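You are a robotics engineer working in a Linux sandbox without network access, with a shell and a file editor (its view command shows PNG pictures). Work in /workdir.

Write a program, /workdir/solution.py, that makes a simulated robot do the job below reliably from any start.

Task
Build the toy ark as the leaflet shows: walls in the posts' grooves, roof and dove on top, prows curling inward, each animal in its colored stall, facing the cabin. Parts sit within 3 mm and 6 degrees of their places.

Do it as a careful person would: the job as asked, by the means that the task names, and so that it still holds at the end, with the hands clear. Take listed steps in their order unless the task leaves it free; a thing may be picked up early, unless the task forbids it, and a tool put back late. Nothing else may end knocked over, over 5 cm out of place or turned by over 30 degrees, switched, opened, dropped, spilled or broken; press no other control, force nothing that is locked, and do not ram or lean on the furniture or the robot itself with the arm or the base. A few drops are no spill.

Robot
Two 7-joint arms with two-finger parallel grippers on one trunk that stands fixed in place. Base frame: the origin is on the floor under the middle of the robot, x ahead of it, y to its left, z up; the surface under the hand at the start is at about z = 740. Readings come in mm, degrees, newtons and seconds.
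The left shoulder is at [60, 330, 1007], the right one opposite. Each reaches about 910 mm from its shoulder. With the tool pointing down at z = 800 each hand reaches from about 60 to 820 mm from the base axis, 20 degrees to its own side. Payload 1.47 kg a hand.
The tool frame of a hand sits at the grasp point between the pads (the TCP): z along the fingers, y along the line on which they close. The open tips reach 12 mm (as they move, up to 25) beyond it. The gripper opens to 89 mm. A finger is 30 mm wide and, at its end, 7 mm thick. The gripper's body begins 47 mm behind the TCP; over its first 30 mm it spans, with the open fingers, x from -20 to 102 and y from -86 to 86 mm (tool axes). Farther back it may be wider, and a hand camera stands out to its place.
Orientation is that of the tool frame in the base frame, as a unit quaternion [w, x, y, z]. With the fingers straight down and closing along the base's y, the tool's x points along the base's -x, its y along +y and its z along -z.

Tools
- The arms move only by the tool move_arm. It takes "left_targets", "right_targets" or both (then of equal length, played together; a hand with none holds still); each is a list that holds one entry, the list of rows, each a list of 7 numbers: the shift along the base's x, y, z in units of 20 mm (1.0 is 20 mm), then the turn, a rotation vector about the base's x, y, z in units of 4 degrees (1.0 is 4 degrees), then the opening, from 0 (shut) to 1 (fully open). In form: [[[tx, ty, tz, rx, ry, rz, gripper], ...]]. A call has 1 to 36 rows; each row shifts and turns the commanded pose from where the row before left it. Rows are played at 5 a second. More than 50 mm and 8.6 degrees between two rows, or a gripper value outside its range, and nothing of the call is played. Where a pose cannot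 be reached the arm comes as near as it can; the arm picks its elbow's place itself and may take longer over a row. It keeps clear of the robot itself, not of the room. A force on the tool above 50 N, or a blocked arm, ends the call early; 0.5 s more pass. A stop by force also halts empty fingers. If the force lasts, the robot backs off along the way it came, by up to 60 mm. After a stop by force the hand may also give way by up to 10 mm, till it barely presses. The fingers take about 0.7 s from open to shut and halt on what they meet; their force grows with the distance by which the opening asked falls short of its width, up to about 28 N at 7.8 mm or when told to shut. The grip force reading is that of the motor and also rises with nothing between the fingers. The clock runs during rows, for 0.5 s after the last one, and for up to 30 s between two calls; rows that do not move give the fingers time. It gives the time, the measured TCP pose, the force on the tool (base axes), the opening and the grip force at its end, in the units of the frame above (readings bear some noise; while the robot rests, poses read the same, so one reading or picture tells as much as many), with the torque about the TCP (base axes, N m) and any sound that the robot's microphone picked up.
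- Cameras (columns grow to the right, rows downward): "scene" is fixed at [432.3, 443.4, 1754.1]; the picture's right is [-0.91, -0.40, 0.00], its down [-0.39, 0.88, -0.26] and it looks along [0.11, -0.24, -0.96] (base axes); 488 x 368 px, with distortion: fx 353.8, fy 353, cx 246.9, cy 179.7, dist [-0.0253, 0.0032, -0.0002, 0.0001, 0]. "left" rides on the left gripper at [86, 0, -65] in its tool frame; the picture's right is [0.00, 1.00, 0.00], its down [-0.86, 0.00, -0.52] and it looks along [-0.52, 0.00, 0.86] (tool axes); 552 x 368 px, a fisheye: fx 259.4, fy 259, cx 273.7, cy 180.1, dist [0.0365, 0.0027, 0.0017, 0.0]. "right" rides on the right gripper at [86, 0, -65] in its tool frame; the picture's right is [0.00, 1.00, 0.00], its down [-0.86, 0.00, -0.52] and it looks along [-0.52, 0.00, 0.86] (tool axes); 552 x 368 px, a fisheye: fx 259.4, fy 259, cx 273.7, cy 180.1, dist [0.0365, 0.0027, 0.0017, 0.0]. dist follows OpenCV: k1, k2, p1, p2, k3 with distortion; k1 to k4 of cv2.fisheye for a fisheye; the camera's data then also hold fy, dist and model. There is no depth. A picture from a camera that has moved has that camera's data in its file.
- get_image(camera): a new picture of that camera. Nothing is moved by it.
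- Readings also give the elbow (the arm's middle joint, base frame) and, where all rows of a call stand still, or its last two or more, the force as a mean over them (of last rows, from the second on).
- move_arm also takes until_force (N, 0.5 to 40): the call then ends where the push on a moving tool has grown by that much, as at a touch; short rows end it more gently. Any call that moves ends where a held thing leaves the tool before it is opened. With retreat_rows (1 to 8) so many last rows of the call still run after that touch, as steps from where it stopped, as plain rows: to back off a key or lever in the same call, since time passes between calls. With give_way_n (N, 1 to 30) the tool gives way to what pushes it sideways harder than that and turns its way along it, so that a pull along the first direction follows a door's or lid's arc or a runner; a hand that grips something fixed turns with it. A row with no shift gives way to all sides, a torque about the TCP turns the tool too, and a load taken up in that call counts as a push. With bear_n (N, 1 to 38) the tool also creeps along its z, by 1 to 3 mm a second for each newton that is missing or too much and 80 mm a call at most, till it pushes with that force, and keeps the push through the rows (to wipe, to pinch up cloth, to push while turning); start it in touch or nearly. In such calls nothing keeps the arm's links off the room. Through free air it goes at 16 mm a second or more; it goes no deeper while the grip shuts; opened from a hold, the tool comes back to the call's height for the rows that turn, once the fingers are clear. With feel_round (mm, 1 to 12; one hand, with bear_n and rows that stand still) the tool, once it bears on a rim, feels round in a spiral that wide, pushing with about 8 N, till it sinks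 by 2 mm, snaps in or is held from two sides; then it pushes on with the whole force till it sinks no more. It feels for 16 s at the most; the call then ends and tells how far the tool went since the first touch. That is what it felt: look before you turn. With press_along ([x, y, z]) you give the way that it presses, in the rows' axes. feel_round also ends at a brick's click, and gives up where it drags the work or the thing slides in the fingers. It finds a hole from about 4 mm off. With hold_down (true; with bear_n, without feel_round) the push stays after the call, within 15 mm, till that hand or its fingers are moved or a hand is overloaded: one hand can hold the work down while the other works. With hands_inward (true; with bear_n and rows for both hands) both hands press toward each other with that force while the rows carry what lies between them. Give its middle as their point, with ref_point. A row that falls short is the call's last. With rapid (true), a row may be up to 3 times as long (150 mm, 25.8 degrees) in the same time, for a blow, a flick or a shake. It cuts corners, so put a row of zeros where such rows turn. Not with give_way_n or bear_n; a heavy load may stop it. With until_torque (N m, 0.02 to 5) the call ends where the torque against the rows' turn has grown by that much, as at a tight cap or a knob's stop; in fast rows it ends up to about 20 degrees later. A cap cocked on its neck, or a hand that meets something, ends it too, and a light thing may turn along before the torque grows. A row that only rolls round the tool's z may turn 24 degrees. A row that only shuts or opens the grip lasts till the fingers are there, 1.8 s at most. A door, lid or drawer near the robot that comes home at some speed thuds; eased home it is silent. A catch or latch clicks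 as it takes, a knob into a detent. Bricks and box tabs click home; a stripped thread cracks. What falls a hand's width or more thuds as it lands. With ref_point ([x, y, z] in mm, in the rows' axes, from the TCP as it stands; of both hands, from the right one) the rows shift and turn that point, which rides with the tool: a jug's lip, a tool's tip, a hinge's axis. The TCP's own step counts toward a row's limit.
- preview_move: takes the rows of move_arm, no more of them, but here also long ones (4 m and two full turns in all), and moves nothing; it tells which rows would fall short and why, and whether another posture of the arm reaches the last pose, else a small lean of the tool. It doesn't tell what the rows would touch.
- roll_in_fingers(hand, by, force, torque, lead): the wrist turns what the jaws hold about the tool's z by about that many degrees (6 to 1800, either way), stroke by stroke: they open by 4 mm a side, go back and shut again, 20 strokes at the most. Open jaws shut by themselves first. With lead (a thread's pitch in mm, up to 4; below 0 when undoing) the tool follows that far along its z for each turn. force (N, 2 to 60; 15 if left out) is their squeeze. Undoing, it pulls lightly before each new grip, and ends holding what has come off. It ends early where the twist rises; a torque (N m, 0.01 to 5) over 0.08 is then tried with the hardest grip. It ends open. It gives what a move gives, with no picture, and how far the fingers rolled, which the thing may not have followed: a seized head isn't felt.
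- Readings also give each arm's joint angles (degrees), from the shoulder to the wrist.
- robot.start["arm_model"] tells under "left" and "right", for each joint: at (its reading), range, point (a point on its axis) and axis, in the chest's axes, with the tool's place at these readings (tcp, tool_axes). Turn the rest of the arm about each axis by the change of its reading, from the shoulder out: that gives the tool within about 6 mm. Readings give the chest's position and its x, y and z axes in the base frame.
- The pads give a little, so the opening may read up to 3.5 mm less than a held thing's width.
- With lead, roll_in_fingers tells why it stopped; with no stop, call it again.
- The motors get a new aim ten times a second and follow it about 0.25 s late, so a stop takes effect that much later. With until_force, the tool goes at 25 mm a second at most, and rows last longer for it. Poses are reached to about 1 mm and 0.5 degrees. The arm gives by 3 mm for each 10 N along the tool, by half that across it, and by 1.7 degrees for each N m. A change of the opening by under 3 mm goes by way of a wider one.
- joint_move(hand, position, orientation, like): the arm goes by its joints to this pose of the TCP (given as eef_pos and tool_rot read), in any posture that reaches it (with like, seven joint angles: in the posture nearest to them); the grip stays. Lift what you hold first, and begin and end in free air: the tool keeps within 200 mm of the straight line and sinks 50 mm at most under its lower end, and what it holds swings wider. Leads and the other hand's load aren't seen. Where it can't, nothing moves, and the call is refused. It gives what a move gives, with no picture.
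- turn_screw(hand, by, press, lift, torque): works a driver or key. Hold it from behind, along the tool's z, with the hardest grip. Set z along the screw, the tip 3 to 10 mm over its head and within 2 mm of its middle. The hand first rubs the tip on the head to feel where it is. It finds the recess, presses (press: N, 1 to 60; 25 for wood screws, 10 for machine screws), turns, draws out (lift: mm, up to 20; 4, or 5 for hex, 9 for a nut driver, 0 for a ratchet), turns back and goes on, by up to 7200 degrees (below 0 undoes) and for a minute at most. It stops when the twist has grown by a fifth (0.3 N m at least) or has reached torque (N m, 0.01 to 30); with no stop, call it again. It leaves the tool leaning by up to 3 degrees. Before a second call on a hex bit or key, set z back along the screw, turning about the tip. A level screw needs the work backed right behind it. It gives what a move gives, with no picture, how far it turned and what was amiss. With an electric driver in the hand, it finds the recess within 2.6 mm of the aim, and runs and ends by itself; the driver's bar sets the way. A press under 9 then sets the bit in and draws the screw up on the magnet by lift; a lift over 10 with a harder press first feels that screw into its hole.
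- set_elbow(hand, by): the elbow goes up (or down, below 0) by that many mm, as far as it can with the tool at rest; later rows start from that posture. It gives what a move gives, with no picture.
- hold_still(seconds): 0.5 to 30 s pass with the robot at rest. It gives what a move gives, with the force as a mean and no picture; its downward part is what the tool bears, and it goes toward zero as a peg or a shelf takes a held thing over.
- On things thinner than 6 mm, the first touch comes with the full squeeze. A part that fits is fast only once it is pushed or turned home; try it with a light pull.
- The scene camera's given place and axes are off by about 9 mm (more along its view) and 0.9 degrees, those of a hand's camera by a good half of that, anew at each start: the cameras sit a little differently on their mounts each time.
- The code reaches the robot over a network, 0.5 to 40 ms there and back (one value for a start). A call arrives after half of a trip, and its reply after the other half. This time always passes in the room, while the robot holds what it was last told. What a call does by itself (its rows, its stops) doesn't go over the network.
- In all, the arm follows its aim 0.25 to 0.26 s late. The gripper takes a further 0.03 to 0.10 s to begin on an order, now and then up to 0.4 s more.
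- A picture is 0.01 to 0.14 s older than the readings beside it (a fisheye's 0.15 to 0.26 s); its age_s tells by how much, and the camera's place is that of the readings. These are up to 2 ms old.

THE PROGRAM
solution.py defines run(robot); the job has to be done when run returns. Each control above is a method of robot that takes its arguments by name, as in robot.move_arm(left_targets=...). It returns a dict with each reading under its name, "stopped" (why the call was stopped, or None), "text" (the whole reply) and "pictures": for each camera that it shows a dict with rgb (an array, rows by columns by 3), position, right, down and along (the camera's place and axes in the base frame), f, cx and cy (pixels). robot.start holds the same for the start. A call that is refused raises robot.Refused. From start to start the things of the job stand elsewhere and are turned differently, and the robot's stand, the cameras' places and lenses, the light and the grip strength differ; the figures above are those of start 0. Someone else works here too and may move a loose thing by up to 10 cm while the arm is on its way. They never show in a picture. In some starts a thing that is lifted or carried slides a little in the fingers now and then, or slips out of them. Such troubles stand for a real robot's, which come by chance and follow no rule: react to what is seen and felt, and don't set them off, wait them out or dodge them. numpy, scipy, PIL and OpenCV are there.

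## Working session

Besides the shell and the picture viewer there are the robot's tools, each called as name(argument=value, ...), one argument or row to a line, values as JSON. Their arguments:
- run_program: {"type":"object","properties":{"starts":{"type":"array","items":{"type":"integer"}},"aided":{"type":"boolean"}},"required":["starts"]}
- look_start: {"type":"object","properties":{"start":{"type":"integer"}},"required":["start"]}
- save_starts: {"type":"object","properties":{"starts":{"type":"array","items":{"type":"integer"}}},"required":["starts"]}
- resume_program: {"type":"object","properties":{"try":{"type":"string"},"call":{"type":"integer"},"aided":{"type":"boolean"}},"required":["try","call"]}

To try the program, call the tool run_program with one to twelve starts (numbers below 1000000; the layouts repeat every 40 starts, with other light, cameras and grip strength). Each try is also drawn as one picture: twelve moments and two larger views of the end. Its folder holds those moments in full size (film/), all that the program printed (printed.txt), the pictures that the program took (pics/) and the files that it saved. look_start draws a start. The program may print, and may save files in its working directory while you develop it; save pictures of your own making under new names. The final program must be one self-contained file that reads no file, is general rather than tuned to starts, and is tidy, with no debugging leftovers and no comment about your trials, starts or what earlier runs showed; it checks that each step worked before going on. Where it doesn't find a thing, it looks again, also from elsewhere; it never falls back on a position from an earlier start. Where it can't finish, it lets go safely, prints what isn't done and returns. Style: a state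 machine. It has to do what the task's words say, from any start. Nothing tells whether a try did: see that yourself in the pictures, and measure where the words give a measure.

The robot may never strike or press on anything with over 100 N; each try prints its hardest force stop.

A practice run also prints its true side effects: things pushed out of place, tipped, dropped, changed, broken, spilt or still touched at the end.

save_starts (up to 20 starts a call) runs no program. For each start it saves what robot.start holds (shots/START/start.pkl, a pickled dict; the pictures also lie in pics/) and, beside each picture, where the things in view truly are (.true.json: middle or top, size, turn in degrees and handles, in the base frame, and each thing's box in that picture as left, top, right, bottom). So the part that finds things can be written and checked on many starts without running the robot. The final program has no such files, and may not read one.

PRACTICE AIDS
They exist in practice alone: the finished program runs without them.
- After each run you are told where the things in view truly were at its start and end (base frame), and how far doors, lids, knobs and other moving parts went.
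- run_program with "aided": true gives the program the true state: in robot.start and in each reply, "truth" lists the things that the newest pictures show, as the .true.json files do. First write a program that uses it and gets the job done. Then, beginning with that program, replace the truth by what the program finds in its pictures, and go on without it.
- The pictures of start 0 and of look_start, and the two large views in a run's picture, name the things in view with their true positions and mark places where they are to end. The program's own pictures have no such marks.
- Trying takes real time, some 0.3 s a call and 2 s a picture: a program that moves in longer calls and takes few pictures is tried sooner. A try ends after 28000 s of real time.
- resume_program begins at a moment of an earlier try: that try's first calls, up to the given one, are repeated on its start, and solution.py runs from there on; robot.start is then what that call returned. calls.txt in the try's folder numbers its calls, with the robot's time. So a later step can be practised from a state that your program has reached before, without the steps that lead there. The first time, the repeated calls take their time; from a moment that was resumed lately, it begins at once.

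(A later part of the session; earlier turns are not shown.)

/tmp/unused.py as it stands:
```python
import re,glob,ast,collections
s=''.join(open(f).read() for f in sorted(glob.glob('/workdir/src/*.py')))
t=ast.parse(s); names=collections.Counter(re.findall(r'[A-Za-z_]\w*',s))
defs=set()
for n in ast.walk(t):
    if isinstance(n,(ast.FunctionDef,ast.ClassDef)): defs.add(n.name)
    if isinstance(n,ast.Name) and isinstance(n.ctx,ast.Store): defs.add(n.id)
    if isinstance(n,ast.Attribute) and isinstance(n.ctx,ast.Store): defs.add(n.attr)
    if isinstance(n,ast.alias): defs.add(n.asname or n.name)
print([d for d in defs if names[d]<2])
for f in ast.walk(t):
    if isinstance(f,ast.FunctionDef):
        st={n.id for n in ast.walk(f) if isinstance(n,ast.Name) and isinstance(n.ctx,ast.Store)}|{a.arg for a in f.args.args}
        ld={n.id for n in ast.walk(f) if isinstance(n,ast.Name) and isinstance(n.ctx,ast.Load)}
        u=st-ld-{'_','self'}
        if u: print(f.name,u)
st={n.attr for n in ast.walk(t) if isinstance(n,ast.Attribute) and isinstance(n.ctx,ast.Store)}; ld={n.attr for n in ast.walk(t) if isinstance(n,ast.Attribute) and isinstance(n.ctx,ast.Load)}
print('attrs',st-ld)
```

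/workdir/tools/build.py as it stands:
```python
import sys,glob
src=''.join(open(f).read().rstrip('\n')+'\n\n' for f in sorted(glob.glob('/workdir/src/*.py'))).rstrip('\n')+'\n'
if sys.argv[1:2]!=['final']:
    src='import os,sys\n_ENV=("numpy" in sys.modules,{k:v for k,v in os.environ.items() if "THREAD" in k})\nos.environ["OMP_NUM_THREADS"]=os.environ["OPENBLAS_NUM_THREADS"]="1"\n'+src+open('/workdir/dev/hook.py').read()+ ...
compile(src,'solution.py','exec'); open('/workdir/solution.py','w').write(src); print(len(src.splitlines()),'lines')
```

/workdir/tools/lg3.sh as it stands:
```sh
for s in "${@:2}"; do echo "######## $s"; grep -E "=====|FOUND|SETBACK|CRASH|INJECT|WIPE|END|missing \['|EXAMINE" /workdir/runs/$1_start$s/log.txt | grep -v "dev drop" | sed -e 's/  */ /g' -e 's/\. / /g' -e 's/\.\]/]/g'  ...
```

run_program(
  starts=[2,9,27,38,21,5,31],
  aided=true,
)

```text
start 2: the program ran to its end; ended at 817 s after 472 calls; force stops 0; side effects: none; picture: runs/036_start2/film.png
truly, at the start (base frame, mm): ark hull middle [699.0, -13.0, 767.0], turned -87.0 degrees; grooved post middle [482.0, 364.0, 783.0], turned -91.0 degrees; grooved post middle [531.0, 233.0, 783.0], turned 14.0 degrees; grooved post middle [569.0, 378.0, 783.0], turned 14.0 degrees; grooved post middle [475.0, 323.0, 783.0], turned 65.0 degrees; door wall middle [675.0, 296.0, 782.0], turned 0.0 degrees; window wall middle [675.0, 372.0, 782.0], turned 0.0 degrees; end wall middle [675.0, 334.0, 782.0], turned 0.0 degrees; end wall middle [675.0, 258.0, 782.0], turned 0.0 degrees; ark roof middle [735.0, -331.0, 765.0], turned 157.0 degrees; curled prow middle [487.0, -349.0, 781.0], turned -90.0 degrees; curled prow middle [603.0, -349.0, 781.0], turned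 -90.0 degrees; wooden dove middle [523.0, -398.0, 765.0], turned 162.0 degrees; wooden sheep middle [567.0, 174.0, 759.0], turned -167.0 degrees; wooden sheep middle [566.0, -276.0, 759.0], turned 55.0 degrees; wooden giraffe middle [527.0, 284.0, 780.0], turned -107.0 degrees
truly, at the end (base frame, mm): ark hull middle [693.0, -14.0, 767.0], turned -91.0 degrees; grooved post middle [729.0, 41.0, 823.0], turned -1.0 degrees; grooved post middle [728.0, -69.0, 823.0], turned -91.0 degrees; grooved post middle [657.0, 42.0, 823.0], turned 89.0 degrees; grooved post middle [656.0, -68.0, 823.0], turned 180.0 degrees; door wall middle [675.0, 296.0, 782.0], turned 0.0 degrees; window wall middle [675.0, 372.0, 782.0], turned 0.0 degrees; end wall middle [692.0, -68.0, 830.0], turned 179.0 degrees; end wall middle [694.0, 41.0, 830.0], turned 179.0 degrees; ark roof middle [735.0, -331.0, 765.0], turned 157.0 degrees; curled prow middle [487.0, -349.0, 781.0], turned -90.0 degrees; curled prow middle [603.0, -349.0, 781.0], turned -90.0 degrees; wooden dove middle [523.0, -398.0, 765.0], turned 162.0 degrees; wooden sheep middle [567.0, 174.0, 759.0], turned -167.0 degrees; wooden sheep middle [566.0, -276.0, 759.0], turned 55.0 degrees; wooden giraffe middle [494.0, 299.0, 780.0], turned -165.0 degrees

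start 9: the program ran to its end; ended at 965 s after 528 calls; force stops 0; side effects: ark wall left is still touched; picture: runs/036_start9/film.png
truly, at the start (base frame, mm): ark hull middle [683.0, 46.0, 767.0], turned -88.0 degrees; grooved post middle [575.0, 360.0, 783.0], turned -110.0 degrees; grooved post middle [459.0, 316.0, 783.0], turned -19.0 degrees; grooved post middle [465.0, 403.0, 783.0], turned -6.0 degrees; grooved post middle [495.0, 254.0, 783.0], turned 78.0 degrees; door wall middle [675.0, 346.0, 782.0], turned 0.0 degrees; window wall middle [675.0, 422.0, 782.0], turned 0.0 degrees; end wall middle [675.0, 384.0, 782.0], turned 0.0 degrees; end wall middle [675.0, 308.0, 782.0], turned 0.0 degrees; ark roof middle [873.0, -230.0, 765.0], turned -53.0 degrees; curled prow middle [487.0, -299.0, 781.0], turned -90.0 degrees; curled prow middle [603.0, -299.0, 781.0], turned -90.0 degrees; wooden dove middle [530.0, -356.0, 765.0], turned 20.0 degrees; wooden sheep middle [538.0, 437.0, 759.0], turned -151.0 degrees; wooden sheep middle [481.0, -209.0, 759.0], turned 74.0 degrees; wooden giraffe middle [543.0, -226.0, 780.0], turned -102.0 degrees
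truly, at the end (base frame, mm): ark hull middle [684.0, 45.0, 767.0], turned -88.0 degrees; grooved post middle [723.0, -9.0, 823.0], turned -88.0 degrees; grooved post middle [650.0, -12.0, 823.0], turned -178.0 degrees; grooved post middle [718.0, 101.0, 823.0], turned 2.0 degrees; grooved post middle [646.0, 99.0, 823.0], turned 92.0 degrees; door wall middle [675.0, 343.0, 782.0], turned 0.0 degrees; window wall middle [675.0, 425.0, 782.0], turned 0.0 degrees; end wall middle [499.0, 72.0, 883.0], turned -55.0 degrees; end wall middle [687.0, -11.0, 830.0], turned 2.0 degrees; ark roof middle [873.0, -230.0, 765.0], turned -53.0 degrees; curled prow middle [603.0, -299.0, 781.0], turned -90.0 degrees; wooden dove middle [530.0, -356.0, 765.0], turned 20.0 degrees; wooden sheep middle [538.0, 437.0, 759.0], turned -151.0 degrees; wooden sheep middle [481.0, -209.0, 759.0], turned 74.0 degrees; wooden giraffe middle [543.0, -226.0, 780.0], turned -102.0 degrees; wooden giraffe middle [654.0, -244.0, 780.0], turned 95.0 degrees

start 27: the program ran to its end; ended at 962 s after 492 calls; force stops 0; side effects: none; picture: runs/036_start27/film.png
truly, at the start (base frame, mm): ark hull middle [688.0, 2.0, 767.0], turned -86.0 degrees; grooved post middle [572.0, 282.0, 783.0], turned -93.0 degrees; grooved post middle [444.0, 227.0, 783.0], turned 7.0 degrees; grooved post middle [439.0, 348.0, 783.0], turned -12.0 degrees; grooved post middle [527.0, 367.0, 783.0], turned 61.0 degrees; door wall middle [675.0, 296.0, 782.0], turned 0.0 degrees; window wall middle [675.0, 372.0, 782.0], turned 0.0 degrees; end wall middle [675.0, 334.0, 782.0], turned 0.0 degrees; end wall middle [675.0, 258.0, 782.0], turned 0.0 degrees; ark roof middle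 [762.0, -305.0, 765.0], turned 19.0 degrees; curled prow middle [487.0, -349.0, 781.0], turned -90.0 degrees; curled prow middle [603.0, -349.0, 781.0], turned -90.0 degrees; wooden dove middle [635.0, -248.0, 765.0], turned 161.0 degrees; wooden sheep middle [446.0, 4.0, 759.0], turned -68.0 degrees; wooden sheep middle [433.0, -216.0, 759.0], turned 77.0 degrees; wooden giraffe middle [518.0, 317.0, 780.0], turned 15.0 degrees
truly, at the end (base frame, mm): ark hull middle [688.0, 2.0, 767.0], turned -86.0 degrees; grooved post middle [648.0, 54.0, 823.0], turned 94.0 degrees; grooved post middle [727.0, -51.0, 823.0], turned -86.0 degrees; grooved post middle [720.0, 59.0, 823.0], turned 4.0 degrees; grooved post middle [656.0, -56.0, 823.0], turned -176.0 degrees; door wall middle [675.0, 296.0, 782.0], turned 0.0 degrees; window wall middle [675.0, 372.0, 782.0], turned 0.0 degrees; end wall middle [687.0, 329.0, 790.0], turned 81.0 degrees; end wall middle [667.0, 207.0, 753.0], turned -5.0 degrees; ark roof middle [762.0, -305.0, 765.0], turned 19.0 degrees; curled prow middle [487.0, -349.0, 781.0], turned -90.0 degrees; curled prow middle [603.0, -349.0, 781.0], turned -90.0 degrees; wooden dove middle [635.0, -248.0, 765.0], turned 161.0 degrees; wooden sheep middle [446.0, 4.0, 759.0], turned -68.0 degrees; wooden sheep middle [433.0, -216.0, 759.0], turned 77.0 degrees; wooden giraffe middle [518.0, 317.0, 780.0], turned 15.0 degrees

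start 38: the program ran to its end; ended at 965 s after 527 calls; force stops 0; side effects: none; picture: runs/036_start38/film.png
truly, at the start (base frame, mm): ark hull middle [678.0, 44.0, 767.0], turned -90.0 degrees; grooved post middle [479.0, 423.0, 783.0], turned -64.0 degrees; grooved post middle [583.0, 278.0, 783.0], turned 18.0 degrees; grooved post middle [473.0, 337.0, 783.0], turned -23.0 degrees; grooved post middle [523.0, 237.0, 783.0], turned 52.0 degrees; door wall middle [675.0, 346.0, 782.0], turned 0.0 degrees; window wall middle [675.0, 422.0, 782.0], turned 0.0 degrees; end wall middle [675.0, 384.0, 782.0], turned 0.0 degrees; end wall middle [675.0, 308.0, 782.0], turned 0.0 degrees; ark roof middle [726.0, -258.0, 765.0], turned 127.0 degrees; curled prow middle [487.0, -299.0, 781.0], turned -90.0 degrees; curled prow middle [603.0, -299.0, 781.0], turned -90.0 degrees; wooden dove middle [606.0, -343.0, 765.0], turned -165.0 degrees; wooden sheep middle [532.0, 376.0, 759.0], turned 164.0 degrees; wooden sheep middle [520.0, 90.0, 759.0], turned 103.0 degrees; wooden giraffe middle [549.0, -65.0, 780.0], turned 12.0 degrees
truly, at the end (base frame, mm): ark hull middle [678.0, 44.0, 767.0], turned -91.0 degrees; grooved post middle [713.0, -11.0, 823.0], turned -90.0 degrees; grooved post middle [714.0, 99.0, 823.0], turned -1.0 degrees; grooved post middle [643.0, 100.0, 823.0], turned 89.0 degrees; grooved post middle [641.0, -10.0, 823.0], turned 180.0 degrees; door wall middle [675.0, 349.0, 782.0], turned 0.0 degrees; window wall middle [675.0, 422.0, 782.0], turned 0.0 degrees; end wall middle [676.0, 310.0, 782.0], turned 0.0 degrees; ark roof middle [726.0, -258.0, 765.0], turned 127.0 degrees; curled prow middle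 [487.0, -299.0, 781.0], turned -90.0 degrees; curled prow middle [603.0, -299.0, 781.0], turned -90.0 degrees; wooden dove middle [606.0, -343.0, 765.0], turned -165.0 degrees; wooden sheep middle [532.0, 376.0, 759.0], turned 164.0 degrees; wooden sheep middle [520.0, 90.0, 759.0], turned 103.0 degrees; wooden giraffe middle [549.0, -65.0, 780.0], turned 12.0 degrees; wooden giraffe middle [523.0, 178.0, 780.0], turned 111.0 degrees

start 21: the program ran to its end; ended at 809 s after 468 calls; force stops 0; side effects: none; picture: runs/036_start21/film.png
truly, at the start (base frame, mm): ark hull middle [711.0, 33.0, 767.0], turned -86.0 degrees; grooved post middle [481.0, 413.0, 783.0], turned -116.0 degrees; grooved post middle [547.0, 232.0, 783.0], turned 11.0 degrees; grooved post middle [525.0, 446.0, 783.0], turned -25.0 degrees; grooved post middle [505.0, 293.0, 783.0], turned 115.0 degrees; door wall middle [675.0, 346.0, 782.0], turned 0.0 degrees; window wall middle [675.0, 422.0, 782.0], turned 0.0 degrees; end wall middle [675.0, 384.0, 782.0], turned 0.0 degrees; end wall middle [675.0, 308.0, 782.0], turned 0.0 degrees; ark roof middle [787.0, -275.0, 765.0], turned 178.0 degrees; curled prow middle [487.0, -299.0, 781.0], turned -90.0 degrees; curled prow middle [603.0, -299.0, 781.0], turned -90.0 degrees; wooden dove middle [636.0, -238.0, 765.0], turned -5.0 degrees; wooden sheep middle [550.0, 114.0, 759.0], turned -77.0 degrees; wooden sheep middle [524.0, -368.0, 759.0], turned -178.0 degrees; wooden giraffe middle [542.0, -52.0, 780.0], turned 20.0 degrees
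truly, at the end (base frame, mm): ark hull middle [693.0, 33.0, 767.0], turned -90.0 degrees; grooved post middle [730.0, -21.0, 823.0], turned -90.0 degrees; grooved post middle [729.0, 88.0, 823.0], turned 0.0 degrees; grooved post middle [657.0, 88.0, 823.0], turned 91.0 degrees; grooved post middle [658.0, -22.0, 823.0], turned -179.0 degrees; door wall middle [675.0, 346.0, 782.0], turned 0.0 degrees; window wall middle [675.0, 422.0, 782.0], turned 0.0 degrees; end wall middle [694.0, 89.0, 830.0], turned 0.0 degrees; end wall middle [694.0, -21.0, 830.0], turned 0.0 degrees; ark roof middle [787.0, -275.0, 765.0], turned 178.0 degrees; curled prow middle [487.0, -299.0, 781.0], turned -90.0 degrees; curled prow middle [603.0, -299.0, 781.0], turned -90.0 degrees; wooden dove middle [636.0, -238.0, 765.0], turned -5.0 degrees; wooden sheep middle [550.0, 114.0, 759.0], turned -77.0 degrees; wooden sheep middle [524.0, -368.0, 759.0], turned -178.0 degrees; wooden giraffe middle [542.0, -52.0, 780.0], turned 20.0 degrees

start 5: the program ran to its end; ended at 875 s after 510 calls; force stops 0; side effects: none; picture: runs/036_start5/film.png
truly, at the start (base frame, mm): ark hull middle [679.0, 11.0, 767.0], turned -90.0 degrees; grooved post middle [443.0, 365.0, 783.0], turned -83.0 degrees; grooved post middle [474.0, 253.0, 783.0], turned -4.0 degrees; grooved post middle [558.0, 258.0, 783.0], turned -31.0 degrees; grooved post middle [565.0, 327.0, 783.0], turned 61.0 degrees; door wall middle [675.0, 296.0, 782.0], turned 0.0 degrees; window wall middle [675.0, 372.0, 782.0], turned 0.0 degrees; end wall middle [675.0, 334.0, 782.0], turned 0.0 degrees; end wall middle [675.0, 258.0, 782.0], turned 0.0 degrees; ark roof middle [764.0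, -330.0, 765.0], turned 42.0 degrees; curled prow middle [487.0, -349.0, 781.0], turned -90.0 degrees; curled prow middle [603.0, -349.0, 781.0], turned -90.0 degrees; wooden dove middle [521.0, -287.0, 765.0], turned -17.0 degrees; wooden sheep middle [504.0, 66.0, 759.0], turned -60.0 degrees; wooden sheep middle [457.0, -136.0, 759.0], turned 176.0 degrees; wooden giraffe middle [777.0, -29.0, 780.0], turned 86.0 degrees
truly, at the end (base frame, mm): ark hull middle [680.0, 10.0, 767.0], turned -90.0 degrees; grooved post middle [716.0, 65.0, 823.0], turned 1.0 degrees; grooved post middle [716.0, -45.0, 823.0], turned -90.0 degrees; grooved post middle [644.0, 65.0, 823.0], turned 90.0 degrees; grooved post middle [644.0, -44.0, 823.0], turned 180.0 degrees; door wall middle [644.0, 10.0, 830.0], turned -90.0 degrees; window wall middle [716.0, 10.0, 830.0], turned -90.0 degrees; end wall middle [681.0, -44.0, 830.0], turned 180.0 degrees; end wall middle [679.0, 65.0, 830.0], turned 0.0 degrees; ark roof middle [764.0, -330.0, 765.0], turned 42.0 degrees; curled prow middle [487.0, -349.0, 781.0], turned -90.0 degrees; curled prow middle [603.0, -349.0, 781.0], turned -90.0 degrees; wooden dove middle [521.0, -287.0, 765.0], turned -17.0 degrees; wooden sheep middle [504.0, 66.0, 759.0], turned -60.0 degrees; wooden sheep middle [457.0, -136.0, 759.0], turned 176.0 degrees; wooden giraffe middle [556.0, -176.0, 780.0], turned 120.0 degrees

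start 31: the program ran to its end; ended at 960 s after 553 calls; force stops 0; side effects: none; picture: runs/036_start31/film.png
truly, at the start (base frame, mm): ark hull middle [716.0, 14.0, 767.0], turned -95.0 degrees; grooved post middle [457.0, 399.0, 783.0], turned -90.0 degrees; grooved post middle [512.0, 267.0, 783.0], turned 16.0 degrees; grooved post middle [495.0, 363.0, 783.0], turned 23.0 degrees; grooved post middle [525.0, 201.0, 783.0], turned 76.0 degrees; door wall middle [675.0, 296.0, 782.0], turned 0.0 degrees; window wall middle [675.0, 372.0, 782.0], turned 0.0 degrees; end wall middle [675.0, 334.0, 782.0], turned 0.0 degrees; end wall middle [675.0, 258.0, 782.0], turned 0.0 degrees; ark roof middle [735.0, -341.0, 765.0], turned -166.0 degrees; curled prow middle [487.0, -349.0, 781.0], turned -90.0 degrees; curled prow middle [603.0, -349.0, 781.0], turned -90.0 degrees; wooden dove middle [569.0, -379.0, 765.0], turned -114.0 degrees; wooden sheep middle [512.0, 140.0, 759.0], turned 112.0 degrees; wooden sheep middle [852.0, -209.0, 759.0], turned -165.0 degrees; wooden giraffe middle [582.0, 149.0, 780.0], turned 61.0 degrees
truly, at the end (base frame, mm): ark hull middle [695.0, 15.0, 767.0], turned -90.0 degrees; grooved post middle [658.0, -40.0, 823.0], turned 180.0 degrees; grooved post middle [731.0, 70.0, 823.0], turned 0.0 degrees; grooved post middle [731.0, -40.0, 823.0], turned -91.0 degrees; grooved post middle [659.0, 70.0, 823.0], turned 90.0 degrees; door wall middle [658.0, 16.0, 830.0], turned -90.0 degrees; window wall middle [731.0, 15.0, 830.0], turned -90.0 degrees; end wall middle [693.0, -40.0, 830.0], turned 180.0 degrees; end wall middle [675.0, 255.0, 782.0], turned 0.0 degrees; ark roof middle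 [735.0, -341.0, 765.0], turned -166.0 degrees; curled prow middle [487.0, -349.0, 781.0], turned -90.0 degrees; curled prow middle [603.0, -349.0, 781.0], turned -90.0 degrees; wooden dove middle [569.0, -379.0, 765.0], turned -114.0 degrees; wooden sheep middle [512.0, 140.0, 759.0], turned 112.0 degrees; wooden sheep middle [465.0, -129.0, 748.0], turned 1.0 degrees; wooden giraffe middle [465.0, -30.0, 780.0], turned 0.0 degrees
```

```bash
cd /workdir; cp /tmp/final_033.py solution.py; bash tools/lg3.sh 036 2 9 27 38 21 31 | sed -e 's/TRUE.*//' -e 's/yaw [-0-9.]* //' -e 's/cost [0-9.]* //' | cut -c1-118
```

```text
######## 2
[223 372] INJECT slip at [673 256 846] 0
[247 409] FOUND end wall [516 202 742] up [-0.39 0.92 0 ] 1.51 False 
[247 409] left end wall [675 334 745] up [ 0 -0.01 1 ] lean 24 24 -> [692 -69 794] 
[262 439] INJECT slip at [680 333 847] 0
[286 476] FOUND end wall [673 334 790] up [-1 0.01 -0 ] 1.51 True 
[286 476] left end wall [673 334 790] up [-1 0.01 -0 ] lean 36 54 -> [692 -69 794] 
[334 570] right end wall [516 202 742] up [-0.39 0.92 0 ] lean 12 12 -> [ 581 -183 743] STOP ROUGH up [0 1 0]
[362 626] FOUND giraffe [495 299 739]  1.54 False 
[362 626] left end wall [516 202 742] up [-0.4 0.92 0 ] lean 0 0 -> [ 585 -165 743] STOP ROUGH up [0 1 0]
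[383 668] left end wall [ 584 -165 742] up [-1 0 0] lean 36 54 -> [675 258 746] STOP ROUGH 
[406 715] left end wall [675 257 745] up [ 0 -0.01 1 ] lean 12 12 -> [694 42 794] 
[472 817] END [] cpu 75 MB 211 setbacks 2
######## 9
[232 389] INJECT slip at [680 385 847] 0
[256 422] FOUND end wall [673 404 784] up [-1 -0 0] 1.39 True 
[256 422] left end wall [674 307 745]  lean 12 12 -> [686 -9 794] 
[271 465] INJECT slip at [676 282 854] 8
[294 501] FOUND end wall [674 298 759] up [ 0 -0.01 1 ] 1.42 True 
[294 501] left end wall [674 298 759] up [ 0 -0.01 1 ] lean 12 12 -> [686 -9 794] 
[340 589] left end wall [673 404 784] up [-1 -0 0] lean 51 54 -> [682 99 794] 
[348 605] SETBACK in pick pick: the hand met something on its way down to the end wall
[371 639] FOUND end wall [669 384 761] up [-1 0.01 0.05] 1.30 True 
[371 639] left end wall [669 384 761] up [-1 0.01 0.05] lean 10 12 -> [530 190 743] STOP ROUGH up [0 1 0]
[382 687] SETBACK in measure measure: the left arm was stopped in row 4 (left hand): the held thing left the tool
[405 715] search cpu 12 missing ['end wall']
[464 807] FOUND end wall [649 387 760] up [-0.98 -0.19 0.09] 1.30 True 
[464 807] left end wall [649 387 760] up [-0.98 -0.19 0.09] lean 40 45 -> [675 308 746] STOP ROUGH 
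[474 855] SETBACK in pick pick: the left arm was stopped in row 11 (left hand): the held thing left the tool
[498 892] FOUND end wall [627 379 767] up [-0.93 -0.14 -0.33] 1.34 True 
[498 892] left end wall [627 379 767] up [-0.93 -0.14 -0.33] lean 8 12 -> [530 190 743] STOP ROUGH up [ 0 -1 0]
[527 965] END ['end wall'] cpu 167 MB 211 setbacks 5
######## 27
[192 338] INJECT slip at [673 334 846] 0
[216 375] FOUND end wall [651 328 791] up [ 1 0.02 -0.01] 1.39 True 
[216 375] left end wall [675 257 746]  lean 24 24 -> [691 -53 794] 
[231 416] INJECT slip at [679 210 873] 25
[254 450] search cpu 11 missing ['end wall']
[312 542] FOUND end wall [672 179 743] up [-0.01 0.94 0.33] 1.36 True 
[312 542] left end wall [672 179 743] up [-0.01 0.94 0.33] lean 0 PULL
[321 591] WIPE [-65 -17.5 -15.4] F [0.9 0 3.2] None
[342 624] search cpu 21 missing ['end wall']
[401 726] FOUND end wall [669 177 742] up [0.02 0.95 0.31] 1.26 True 
[401 726] left end wall [669 177 742] up [0.02 0.95 0.31] lean 0 PULL
[410 776] WIPE [-67.9 -11.7 -15.2] F [2 0.1 3.5] None
[431 806] FOUND end wall [667 175 741] up [0.05 0.95 0.31] 1.27 True 
[431 806] left end wall [667 175 741] up [0.05 0.95 0.31] lean 35 PULL
[440 854] WIPE [-67 -13.8 -15.6] F [2 0.6 3.3] None
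[461 885] FOUND end wall [665 172 747] up [0.07 0.97 0.22] 1.30 True 
[461 885] left end wall [665 172 747] up [0.07 0.97 0.22] lean 35 PULL
[470 931] WIPE [-66.7 -15.3 -18 ] F [1.9 1.7 2.9] None
[491 962] FOUND end wall [664 171 747] up [0.07 0.97 0.22] 1.29 True 
[491 962] END ['end wall', 'end wall'] cpu 221 MB 210 setbacks 2
######## 38
[183 310] INJECT slip at [677 311 877] 50
[206 340] search cpu 6 missing ['end wall']
[264 428] search cpu 27 missing ['end wall']
[322 543] search cpu 31 missing ['end wall']
[322 543] left end wall [675 307 745]  lean 12 12 -> [677 -10 794] 
[337 593] INJECT slip at [675 306 848] 0
[361 630] FOUND end wall [675 304 755] up [0.01 0.6 0.8 ] 1.51 True 
[361 630] FOUND end wall [626 350 786] up [ 1 -0 0.01] 1.42 True 
[361 630] left end wall [675 304 755] up [0.01 0.6 0.8 ] lean 1 36 -> [675 307 746] STOP ROUGH 
[425 754] search cpu 13 missing ['end wall']
[483 850] search cpu 21 missing ['end wall']
[521 928] search cpu 23 missing ['end wall']
[521 928] left end wall [675 307 746 ] up [-0.01 0.08 1 ] lean 13 12 -> [677 -10 794] 
[527 965] END ['end wall', 'end wall'] cpu 237 MB 214 setbacks 2
######## 21
[253 413] INJECT slip at [674 315 877] 50
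[276 443] FOUND end wall [516 333 810 ] up [-0 0 -1] 1.52 True 
[276 443] left end wall [674 307 746 ]  lean 12 12 -> [694 -23 794] 
[291 477] INJECT slip at [672 309 847] 0
[315 513] FOUND end wall [517 337 743 ] up [ 0.2 -0.98 0 ] 1.61 False 
[315 513] left end wall [517 337 743 ] up [ 0.2 -0.98 0 ] lean 36 54 -> [675 308 746] STOP ROUGH 
[356 608] FOUND end wall [499 414 743 ] up [ 0.19 -0.98 0 ] 1.52 False 
[356 608] left end wall [674 308 746] up [ 0 -0.07 1 ] lean 12 12 -> [694 -23 794] 
[379 653] left end wall [499 414 743 ] up [ 0.19 -0.98 0 ] lean 36 54 -> [675 308 746] STOP ROUGH 
[402 699] left end wall [674 307 746 ]  lean 0 0 -> [693 88 794] 
[468 809] END [] cpu 89 MB 211 setbacks 2
######## 31
[352 584] INJECT slip at [686 304 875] 50
[375 615] FOUND window wall [647 322 760] up [0 0.21 0.98] 1.44 True 
[375 615] left window wall [647 322 760] up [0 0.21 0.98] lean 38 36 -> [730 15 794] 
[419 698] left door wall [674 296 746] up [ 0 -0.01 1 ] lean 0 0 -> [659 15 794] 
[434 725] INJECT slip at [673 252 872] 25
[457 762] FOUND door wall [716 279 761 ] up [-0.17 -0.36 0.92] 1.38 True 
[457 762] left door wall [716 279 761 ] up [-0.17 -0.36 0.92] lean 24 0 -> [675 296 746] STOP 
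[500 855] left door wall [675 296 745] up [-0.01 0.01 1 ] lean 1 0 -> [659 15 794] 
[524 899] left end wall [674 333 746 ] up [-0 0.11 0.99] lean 13 12 -> [694 -40 794] 
[547 947] left end wall [674 258 746] up [-0 -0.11 0.99] lean 13 12 -> [695 70 794] 
[553 960] END ['end wall'] cpu 85 MB 212 setbacks 3
```

```bash
cd /workdir; ls src; wc -l src/*.py; diff -q solution.py /tmp/final_033.py; diff -rq src /tmp/src_036; grep -n "def draw_part" -A75 src/*.py | cut -c1-170
```

```text
a_geometry.py
b_models.py
c_vision.py
d_scene.py
e_arm.py
f_plan.py
g_build.py
   262 src/a_geometry.py
   136 src/b_models.py
   493 src/c_vision.py
   365 src/d_scene.py
   208 src/e_arm.py
   337 src/f_plan.py
   398 src/g_build.py
  2199 total
src/f_plan.py:286:    def draw_part(self, part):
src/f_plan.py-287-        """Slide a fallen part into the open with the shut fingers."""
src/f_plan.py-288-        scene, middle = self.scene, carry(part.pose, part.model.mass_centre)
src/f_plan.py-289-        points, cloud = carry(part.pose, part.model.cloud), self.cloud(part, middle)
src/f_plan.py-290-        cells, room = Layer.cells(), scene.room(part).clip(0, 90)
src/f_plan.py-291-        ways = length(cells - middle[:2])
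src/f_plan.py-292-        ends = np.flatnonzero((np.abs(ways[:, None] - SLIDES).min(1) < 1.5) & (room > 30))
src/f_plan.py-293-        for end in ends[np.argsort(3 * ways[ends] + cells[ends, 0] / 4 - room[ends])][::2]:
src/f_plan.py-294-            pull = np.r_[cells[end] - middle[:2], 0]
src/f_plan.py-295-            gaps = [scene.gap(points + share * pull, part) for share in np.linspace(0, 1, 9)]
src/f_plan.py-296-            if min(gaps) < min(gaps[0], 1) - 1.5:
src/f_plan.py-297-                continue
src/f_plan.py-298-            hooks = (hook for hook in sorted(self.fingerholds(part, pull), key=lambda hook: hook.cost) if all(
src/f_plan.py-299-                self.clearance(shift(share * pull) @ part.pose @ hook.tool, 0, cloud) > 2.5 for share in (0, 0.5, 1)))
src/f_plan.py-300-            hooks = list(itertools.islice(hooks, 8))
src/f_plan.py-301-            if hooks and (move := self.draw(part, hooks, pull, shift(pull) @ part.pose)):
src/f_plan.py-302-                return move
src/f_plan.py-303-        return None
src/f_plan.py-304-
src/f_plan.py-305-    def slide(self, parts):
src/f_plan.py-306-        """A move that slides one of the parts, if it has fallen on the table."""
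src/f_plan.py-307-        fallen = [part for part in parts if part.pose[2, 2] < 0.9 and not self.scene.aboard(part)]
src/f_plan.py-308-        return next(filter(None, (self.draw_part(part) for part in fallen if part.slides < CLEARINGS)), None)
src/f_plan.py-309-
src/f_plan.py-310-    def make_room(self, parts):
src/f_plan.py-311-        """A move that takes one of the neighbours of the parts well away from them."""
src/f_plan.py-312-        for part in parts:
src/f_plan.py-313-            neighbours = self.scene.neighbours(part, part.middle) if part.crowded else []
src/f_plan.py-314-            part.crowded = bool(neighbours)
src/f_plan.py-315-            move = self.clear(neighbours, np.c_[circle(*part.middle[:2], 80), [0] * 12])
src/f_plan.py-316-            if move:
src/f_plan.py-317-                return move
src/f_plan.py-318-        return None
src/f_plan.py-319-
src/f_plan.py-320-    def next_move(self, job):
src/f_plan.py-321-        """What to do next for the job: make the hull and the parts easy to reach, then bring a part to its seat."""
src/f_plan.py-322-        scene, hull = self.scene, self.scene.hull
src/f_plan.py-323-        parts = [part for part in scene.loose() if part.name == job.name]
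src/f_plan.py-324-        aboard = [part for part in scene.loose() if scene.aboard(part)]
src/f_plan.py-325-        behind = [part for part in scene.loose() if part.name not in (*WALLS, "roof") and
src/f_plan.py-326-                  part.middle[0] > hull.middle[0] and abs(part.middle[1] - hull.middle[1]) < 260]
src/f_plan.py-327-        begun, upright = any(part.job for part in scene.parts), any(part.pose[2, 2] > 0.9 for part in parts)
src/f_plan.py-328-        tucked = [part for part in scene.loose() if separation(part, hull) < 2]
src/f_plan.py-329-        move = (self.clear(aboard) or self.make_room(aboard) or self.slide(tucked) or
src/f_plan.py-330-                (None if begun else self.draw_hull()) or self.clear(behind) or self.bring(parts, scene.seats(job)))
src/f_plan.py-331-        if not move and upright:
src/f_plan.py-332-            move = self.draw_roof(*parts) if job.name == "roof" else self.draw_hull(20 if job.name in WALLS else 0)
src/f_plan.py-333-        return move or self.slide(parts) or self.make_room(parts)
src/f_plan.py-334-
src/f_plan.py-335-
src/f_plan.py-336-def cheapest(moves):
src/f_plan.py-337-    return min(filter(None, moves), key=lambda move: move.cost, default=None)
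```

```bash
cd /workdir; grep -n "def fingerholds" -A90 src/*.py | cut -c1-170
```

```text
src/f_plan.py:261:    def fingerholds(self, part, pull):
src/f_plan.py-262-        """Hooks on top of a fallen part and behind it; the two kinds take turns at being the cheaper."""
src/f_plan.py-263-        model, middle, ahead = part.model, carry(part.pose, part.model.mass_centre), unit(pull)
src/f_plan.py-264-        points, normals = carry(part.pose, model.cloud), model.skin[:, 1] @ part.pose[:3, :3].T
src/f_plan.py-265-        tops = carry(part.pose, model.skin[(normals[:, 2] > 0.7) & (normals @ ahead < 0.15), 0])
src/f_plan.py-266-        rear = points[np.argmin(points @ ahead + np.abs((points - middle) @ np.cross(Z, ahead)) ** 2 / 10)]
src/f_plan.py-267-        rear = np.r_[rear[:2], max(rear[2] - 10, self.scene.table + 1.8)]
src/f_plan.py-268-        arm, tips = self.nearest_arm(middle), np.c_[oblong(0, 0, 31, 15), [fingertip(0)] * 4]
src/f_plan.py-269-        for behind, lead, lean, yaw, towards in itertools.product(
src/f_plan.py-270-                (True, False)[:1 + len(tops)], (5, 14, 24), (0, 20, 35, 50), range(0, 360, 45),
src/f_plan.py-271-                (heading(-pull), heading(middle - arm.shoulder))):
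src/f_plan.py-272-            tool = down(yaw + towards, lean, towards)
src/f_plan.py-273-            corners = carry(tool, tips)
src/f_plan.py-274-            cost = lean / 40 + lead / 30 + 2.2 * ((behind + part.slides + (part.play == ADRIFT)) % 2)
src/f_plan.py-275-            if behind:
src/f_plan.py-276-                deep = np.ptp(corners @ ahead)
src/f_plan.py-277-                tool[:3, 3] = rear - (lead + deep / 2) * ahead - [*corners.mean(0)[:2], corners[:, 2].min()]
src/f_plan.py-278-                cost += deep / 50
src/f_plan.py-279-            else:
src/f_plan.py-280-                lowest = corners[corners[:, 2] < corners[:, 2].min() + 1].mean(0)
src/f_plan.py-281-                tool[:3, 3] = tops[length((tops - middle - lead * ahead)[:, :2]).argmin()] - lowest
src/f_plan.py-282-            if arm.spare(np.array([tool, shift(HOVER * Z) @ tool])).min() > 5 and \
src/f_plan.py-283-                    self.clearance(shift(2 * ahead if behind else 6 * Z) @ tool, 0, points) > 1:
src/f_plan.py-284-                yield Grasp(inverse(part.pose) @ tool, 0, 0, cost, behind)
src/f_plan.py-285-
src/f_plan.py-286-    def draw_part(self, part):
src/f_plan.py-287-        """Slide a fallen part into the open with the shut fingers."""
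src/f_plan.py-288-        scene, middle = self.scene, carry(part.pose, part.model.mass_centre)
src/f_plan.py-289-        points, cloud = carry(part.pose, part.model.cloud), self.cloud(part, middle)
src/f_plan.py-290-        cells, room = Layer.cells(), scene.room(part).clip(0, 90)
src/f_plan.py-291-        ways = length(cells - middle[:2])
src/f_plan.py-292-        ends = np.flatnonzero((np.abs(ways[:, None] - SLIDES).min(1) < 1.5) & (room > 30))
src/f_plan.py-293-        for end in ends[np.argsort(3 * ways[ends] + cells[ends, 0] / 4 - room[ends])][::2]:
src/f_plan.py-294-            pull = np.r_[cells[end] - middle[:2], 0]
src/f_plan.py-295-            gaps = [scene.gap(points + share * pull, part) for share in np.linspace(0, 1, 9)]
src/f_plan.py-296-            if min(gaps) < min(gaps[0], 1) - 1.5:
src/f_plan.py-297-                continue
src/f_plan.py-298-            hooks = (hook for hook in sorted(self.fingerholds(part, pull), key=lambda hook: hook.cost) if all(
src/f_plan.py-299-                self.clearance(shift(share * pull) @ part.pose @ hook.tool, 0, cloud) > 2.5 for share in (0, 0.5, 1)))
src/f_plan.py-300-            hooks = list(itertools.islice(hooks, 8))
src/f_plan.py-301-            if hooks and (move := self.draw(part, hooks, pull, shift(pull) @ part.pose)):
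src/f_plan.py-302-                return move
src/f_plan.py-303-        return None
src/f_plan.py-304-
src/f_plan.py-305-    def slide(self, parts):
src/f_plan.py-306-        """A move that slides one of the parts, if it has fallen on the table."""
src/f_plan.py-307-        fallen = [part for part in parts if part.pose[2, 2] < 0.9 and not self.scene.aboard(part)]
src/f_plan.py-308-        return next(filter(None, (self.draw_part(part) for part in fallen if part.slides < CLEARINGS)), None)
src/f_plan.py-309-
src/f_plan.py-310-    def make_room(self, parts):
src/f_plan.py-311-        """A move that takes one of the neighbours of the parts well away from them."""
src/f_plan.py-312-        for part in parts:
src/f_plan.py-313-            neighbours = self.scene.neighbours(part, part.middle) if part.crowded else []
src/f_plan.py-314-            part.crowded = bool(neighbours)
src/f_plan.py-315-            move = self.clear(neighbours, np.c_[circle(*part.middle[:2], 80), [0] * 12])
src/f_plan.py-316-            if move:
src/f_plan.py-317-                return move
src/f_plan.py-318-        return None
src/f_plan.py-319-
src/f_plan.py-320-    def next_move(self, job):
src/f_plan.py-321-        """What to do next for the job: make the hull and the parts easy to reach, then bring a part to its seat."""
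src/f_plan.py-322-        scene, hull = self.scene, self.scene.hull
src/f_plan.py-323-        parts = [part for part in scene.loose() if part.name == job.name]
src/f_plan.py-324-        aboard = [part for part in scene.loose() if scene.aboard(part)]
src/f_plan.py-325-        behind = [part for part in scene.loose() if part.name not in (*WALLS, "roof") and
src/f_plan.py-326-                  part.middle[0] > hull.middle[0] and abs(part.middle[1] - hull.middle[1]) < 260]
src/f_plan.py-327-        begun, upright = any(part.job for part in scene.parts), any(part.pose[2, 2] > 0.9 for part in parts)
src/f_plan.py-328-        tucked = [part for part in scene.loose() if separation(part, hull) < 2]
src/f_plan.py-329-        move = (self.clear(aboard) or self.make_room(aboard) or self.slide(tucked) or
src/f_plan.py-330-                (None if begun else self.draw_hull()) or self.clear(behind) or self.bring(parts, scene.seats(job)))
src/f_plan.py-331-        if not move and upright:
src/f_plan.py-332-            move = self.draw_roof(*parts) if job.name == "roof" else self.draw_hull(20 if job.name in WALLS else 0)
src/f_plan.py-333-        return move or self.slide(parts) or self.make_room(parts)
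src/f_plan.py-334-
src/f_plan.py-335-
src/f_plan.py-336-def cheapest(moves):
src/f_plan.py-337-    return min(filter(None, moves), key=lambda move: move.cost, default=None)
```

```bash
cd /workdir; python tools/build.py final; python /tmp/unused.py; awk 'length>120' src/*.py solution.py | head; wc -l solution.py; grep -n "truth\|DEV\|dev\b\|open(\|pickle\|imwrite\|\.save\|start 0\|trial" solution.py | head; grep -n "print(" solution.py; timeout 400 python dev/dry.py 0 5 2>&1 | tail -20
```

```text
2203 lines
[]
attrs set()
2203 solution.py
831:    trials = [Thing(name, pose, spread) for pose in poses]
832:    fits = [refine(trial, views, others, spread, shift(trial.middle)) for trial in trials]
834:    return fits[best][0], trials[best]
1043:    def clashes(self, trial, *but):
1044:        """Whether the trial would share its room with a known thing."""
1045:        points = carry(trial.pose, 0.8 * trial.model.cloud[::3] + 0.2 * trial.model.middle)
1047:                   length(other.middle - trial.middle) < 12 for other in self.known(*but)
1048:                   if length(other.middle - trial.middle) < other.model.radius + trial.model.radius)
1054:    def borne(self, trial):
1055:        """Whether the trial touches the table or something on it, and cuts into neither."""
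1831:        print("Not done: " + ", ".join(f"{count} x {name}" for name, count in undone.items()) if undone
1839:            print(f"{state.__name__}: {trouble}")
0 hull 717>699,163 n=20 22s draw-hl14 draw-hl14 posL12/12(2) posL0/0(2) posL0/0(1) posL0/0(1) winL12/12(2) dooL1/0(1) endL0/0(1) endL0/0(1) eleL12/12(2) eleL0/0(1) girL0/0(1) girL12/12(2) lioL24/24(3) lioR12/12(1) sheL0/0(1) sheL0/0(1) proR12/12(2) proL0/0(1) rooL36/36(7) dovL12/12(1)
5 hull 679>679,11 n=21 22s >girR45/45(15) posR12/12(2) posL12/12(2) posL0/0(1) posL12/12(2) winL24/24(3) dooL0/0(1) endL12/12(2) endL0/0(1) eleR0/0(1) eleL12/12(2) girL0/0(1) girR24/24(5) lioR12/12(1) lioR12/12(2) sheL0/0(1) sheL0/0(1) proR0/0(1) proR45/45(9) rooR12/12(4) dovL24/24(2)
```

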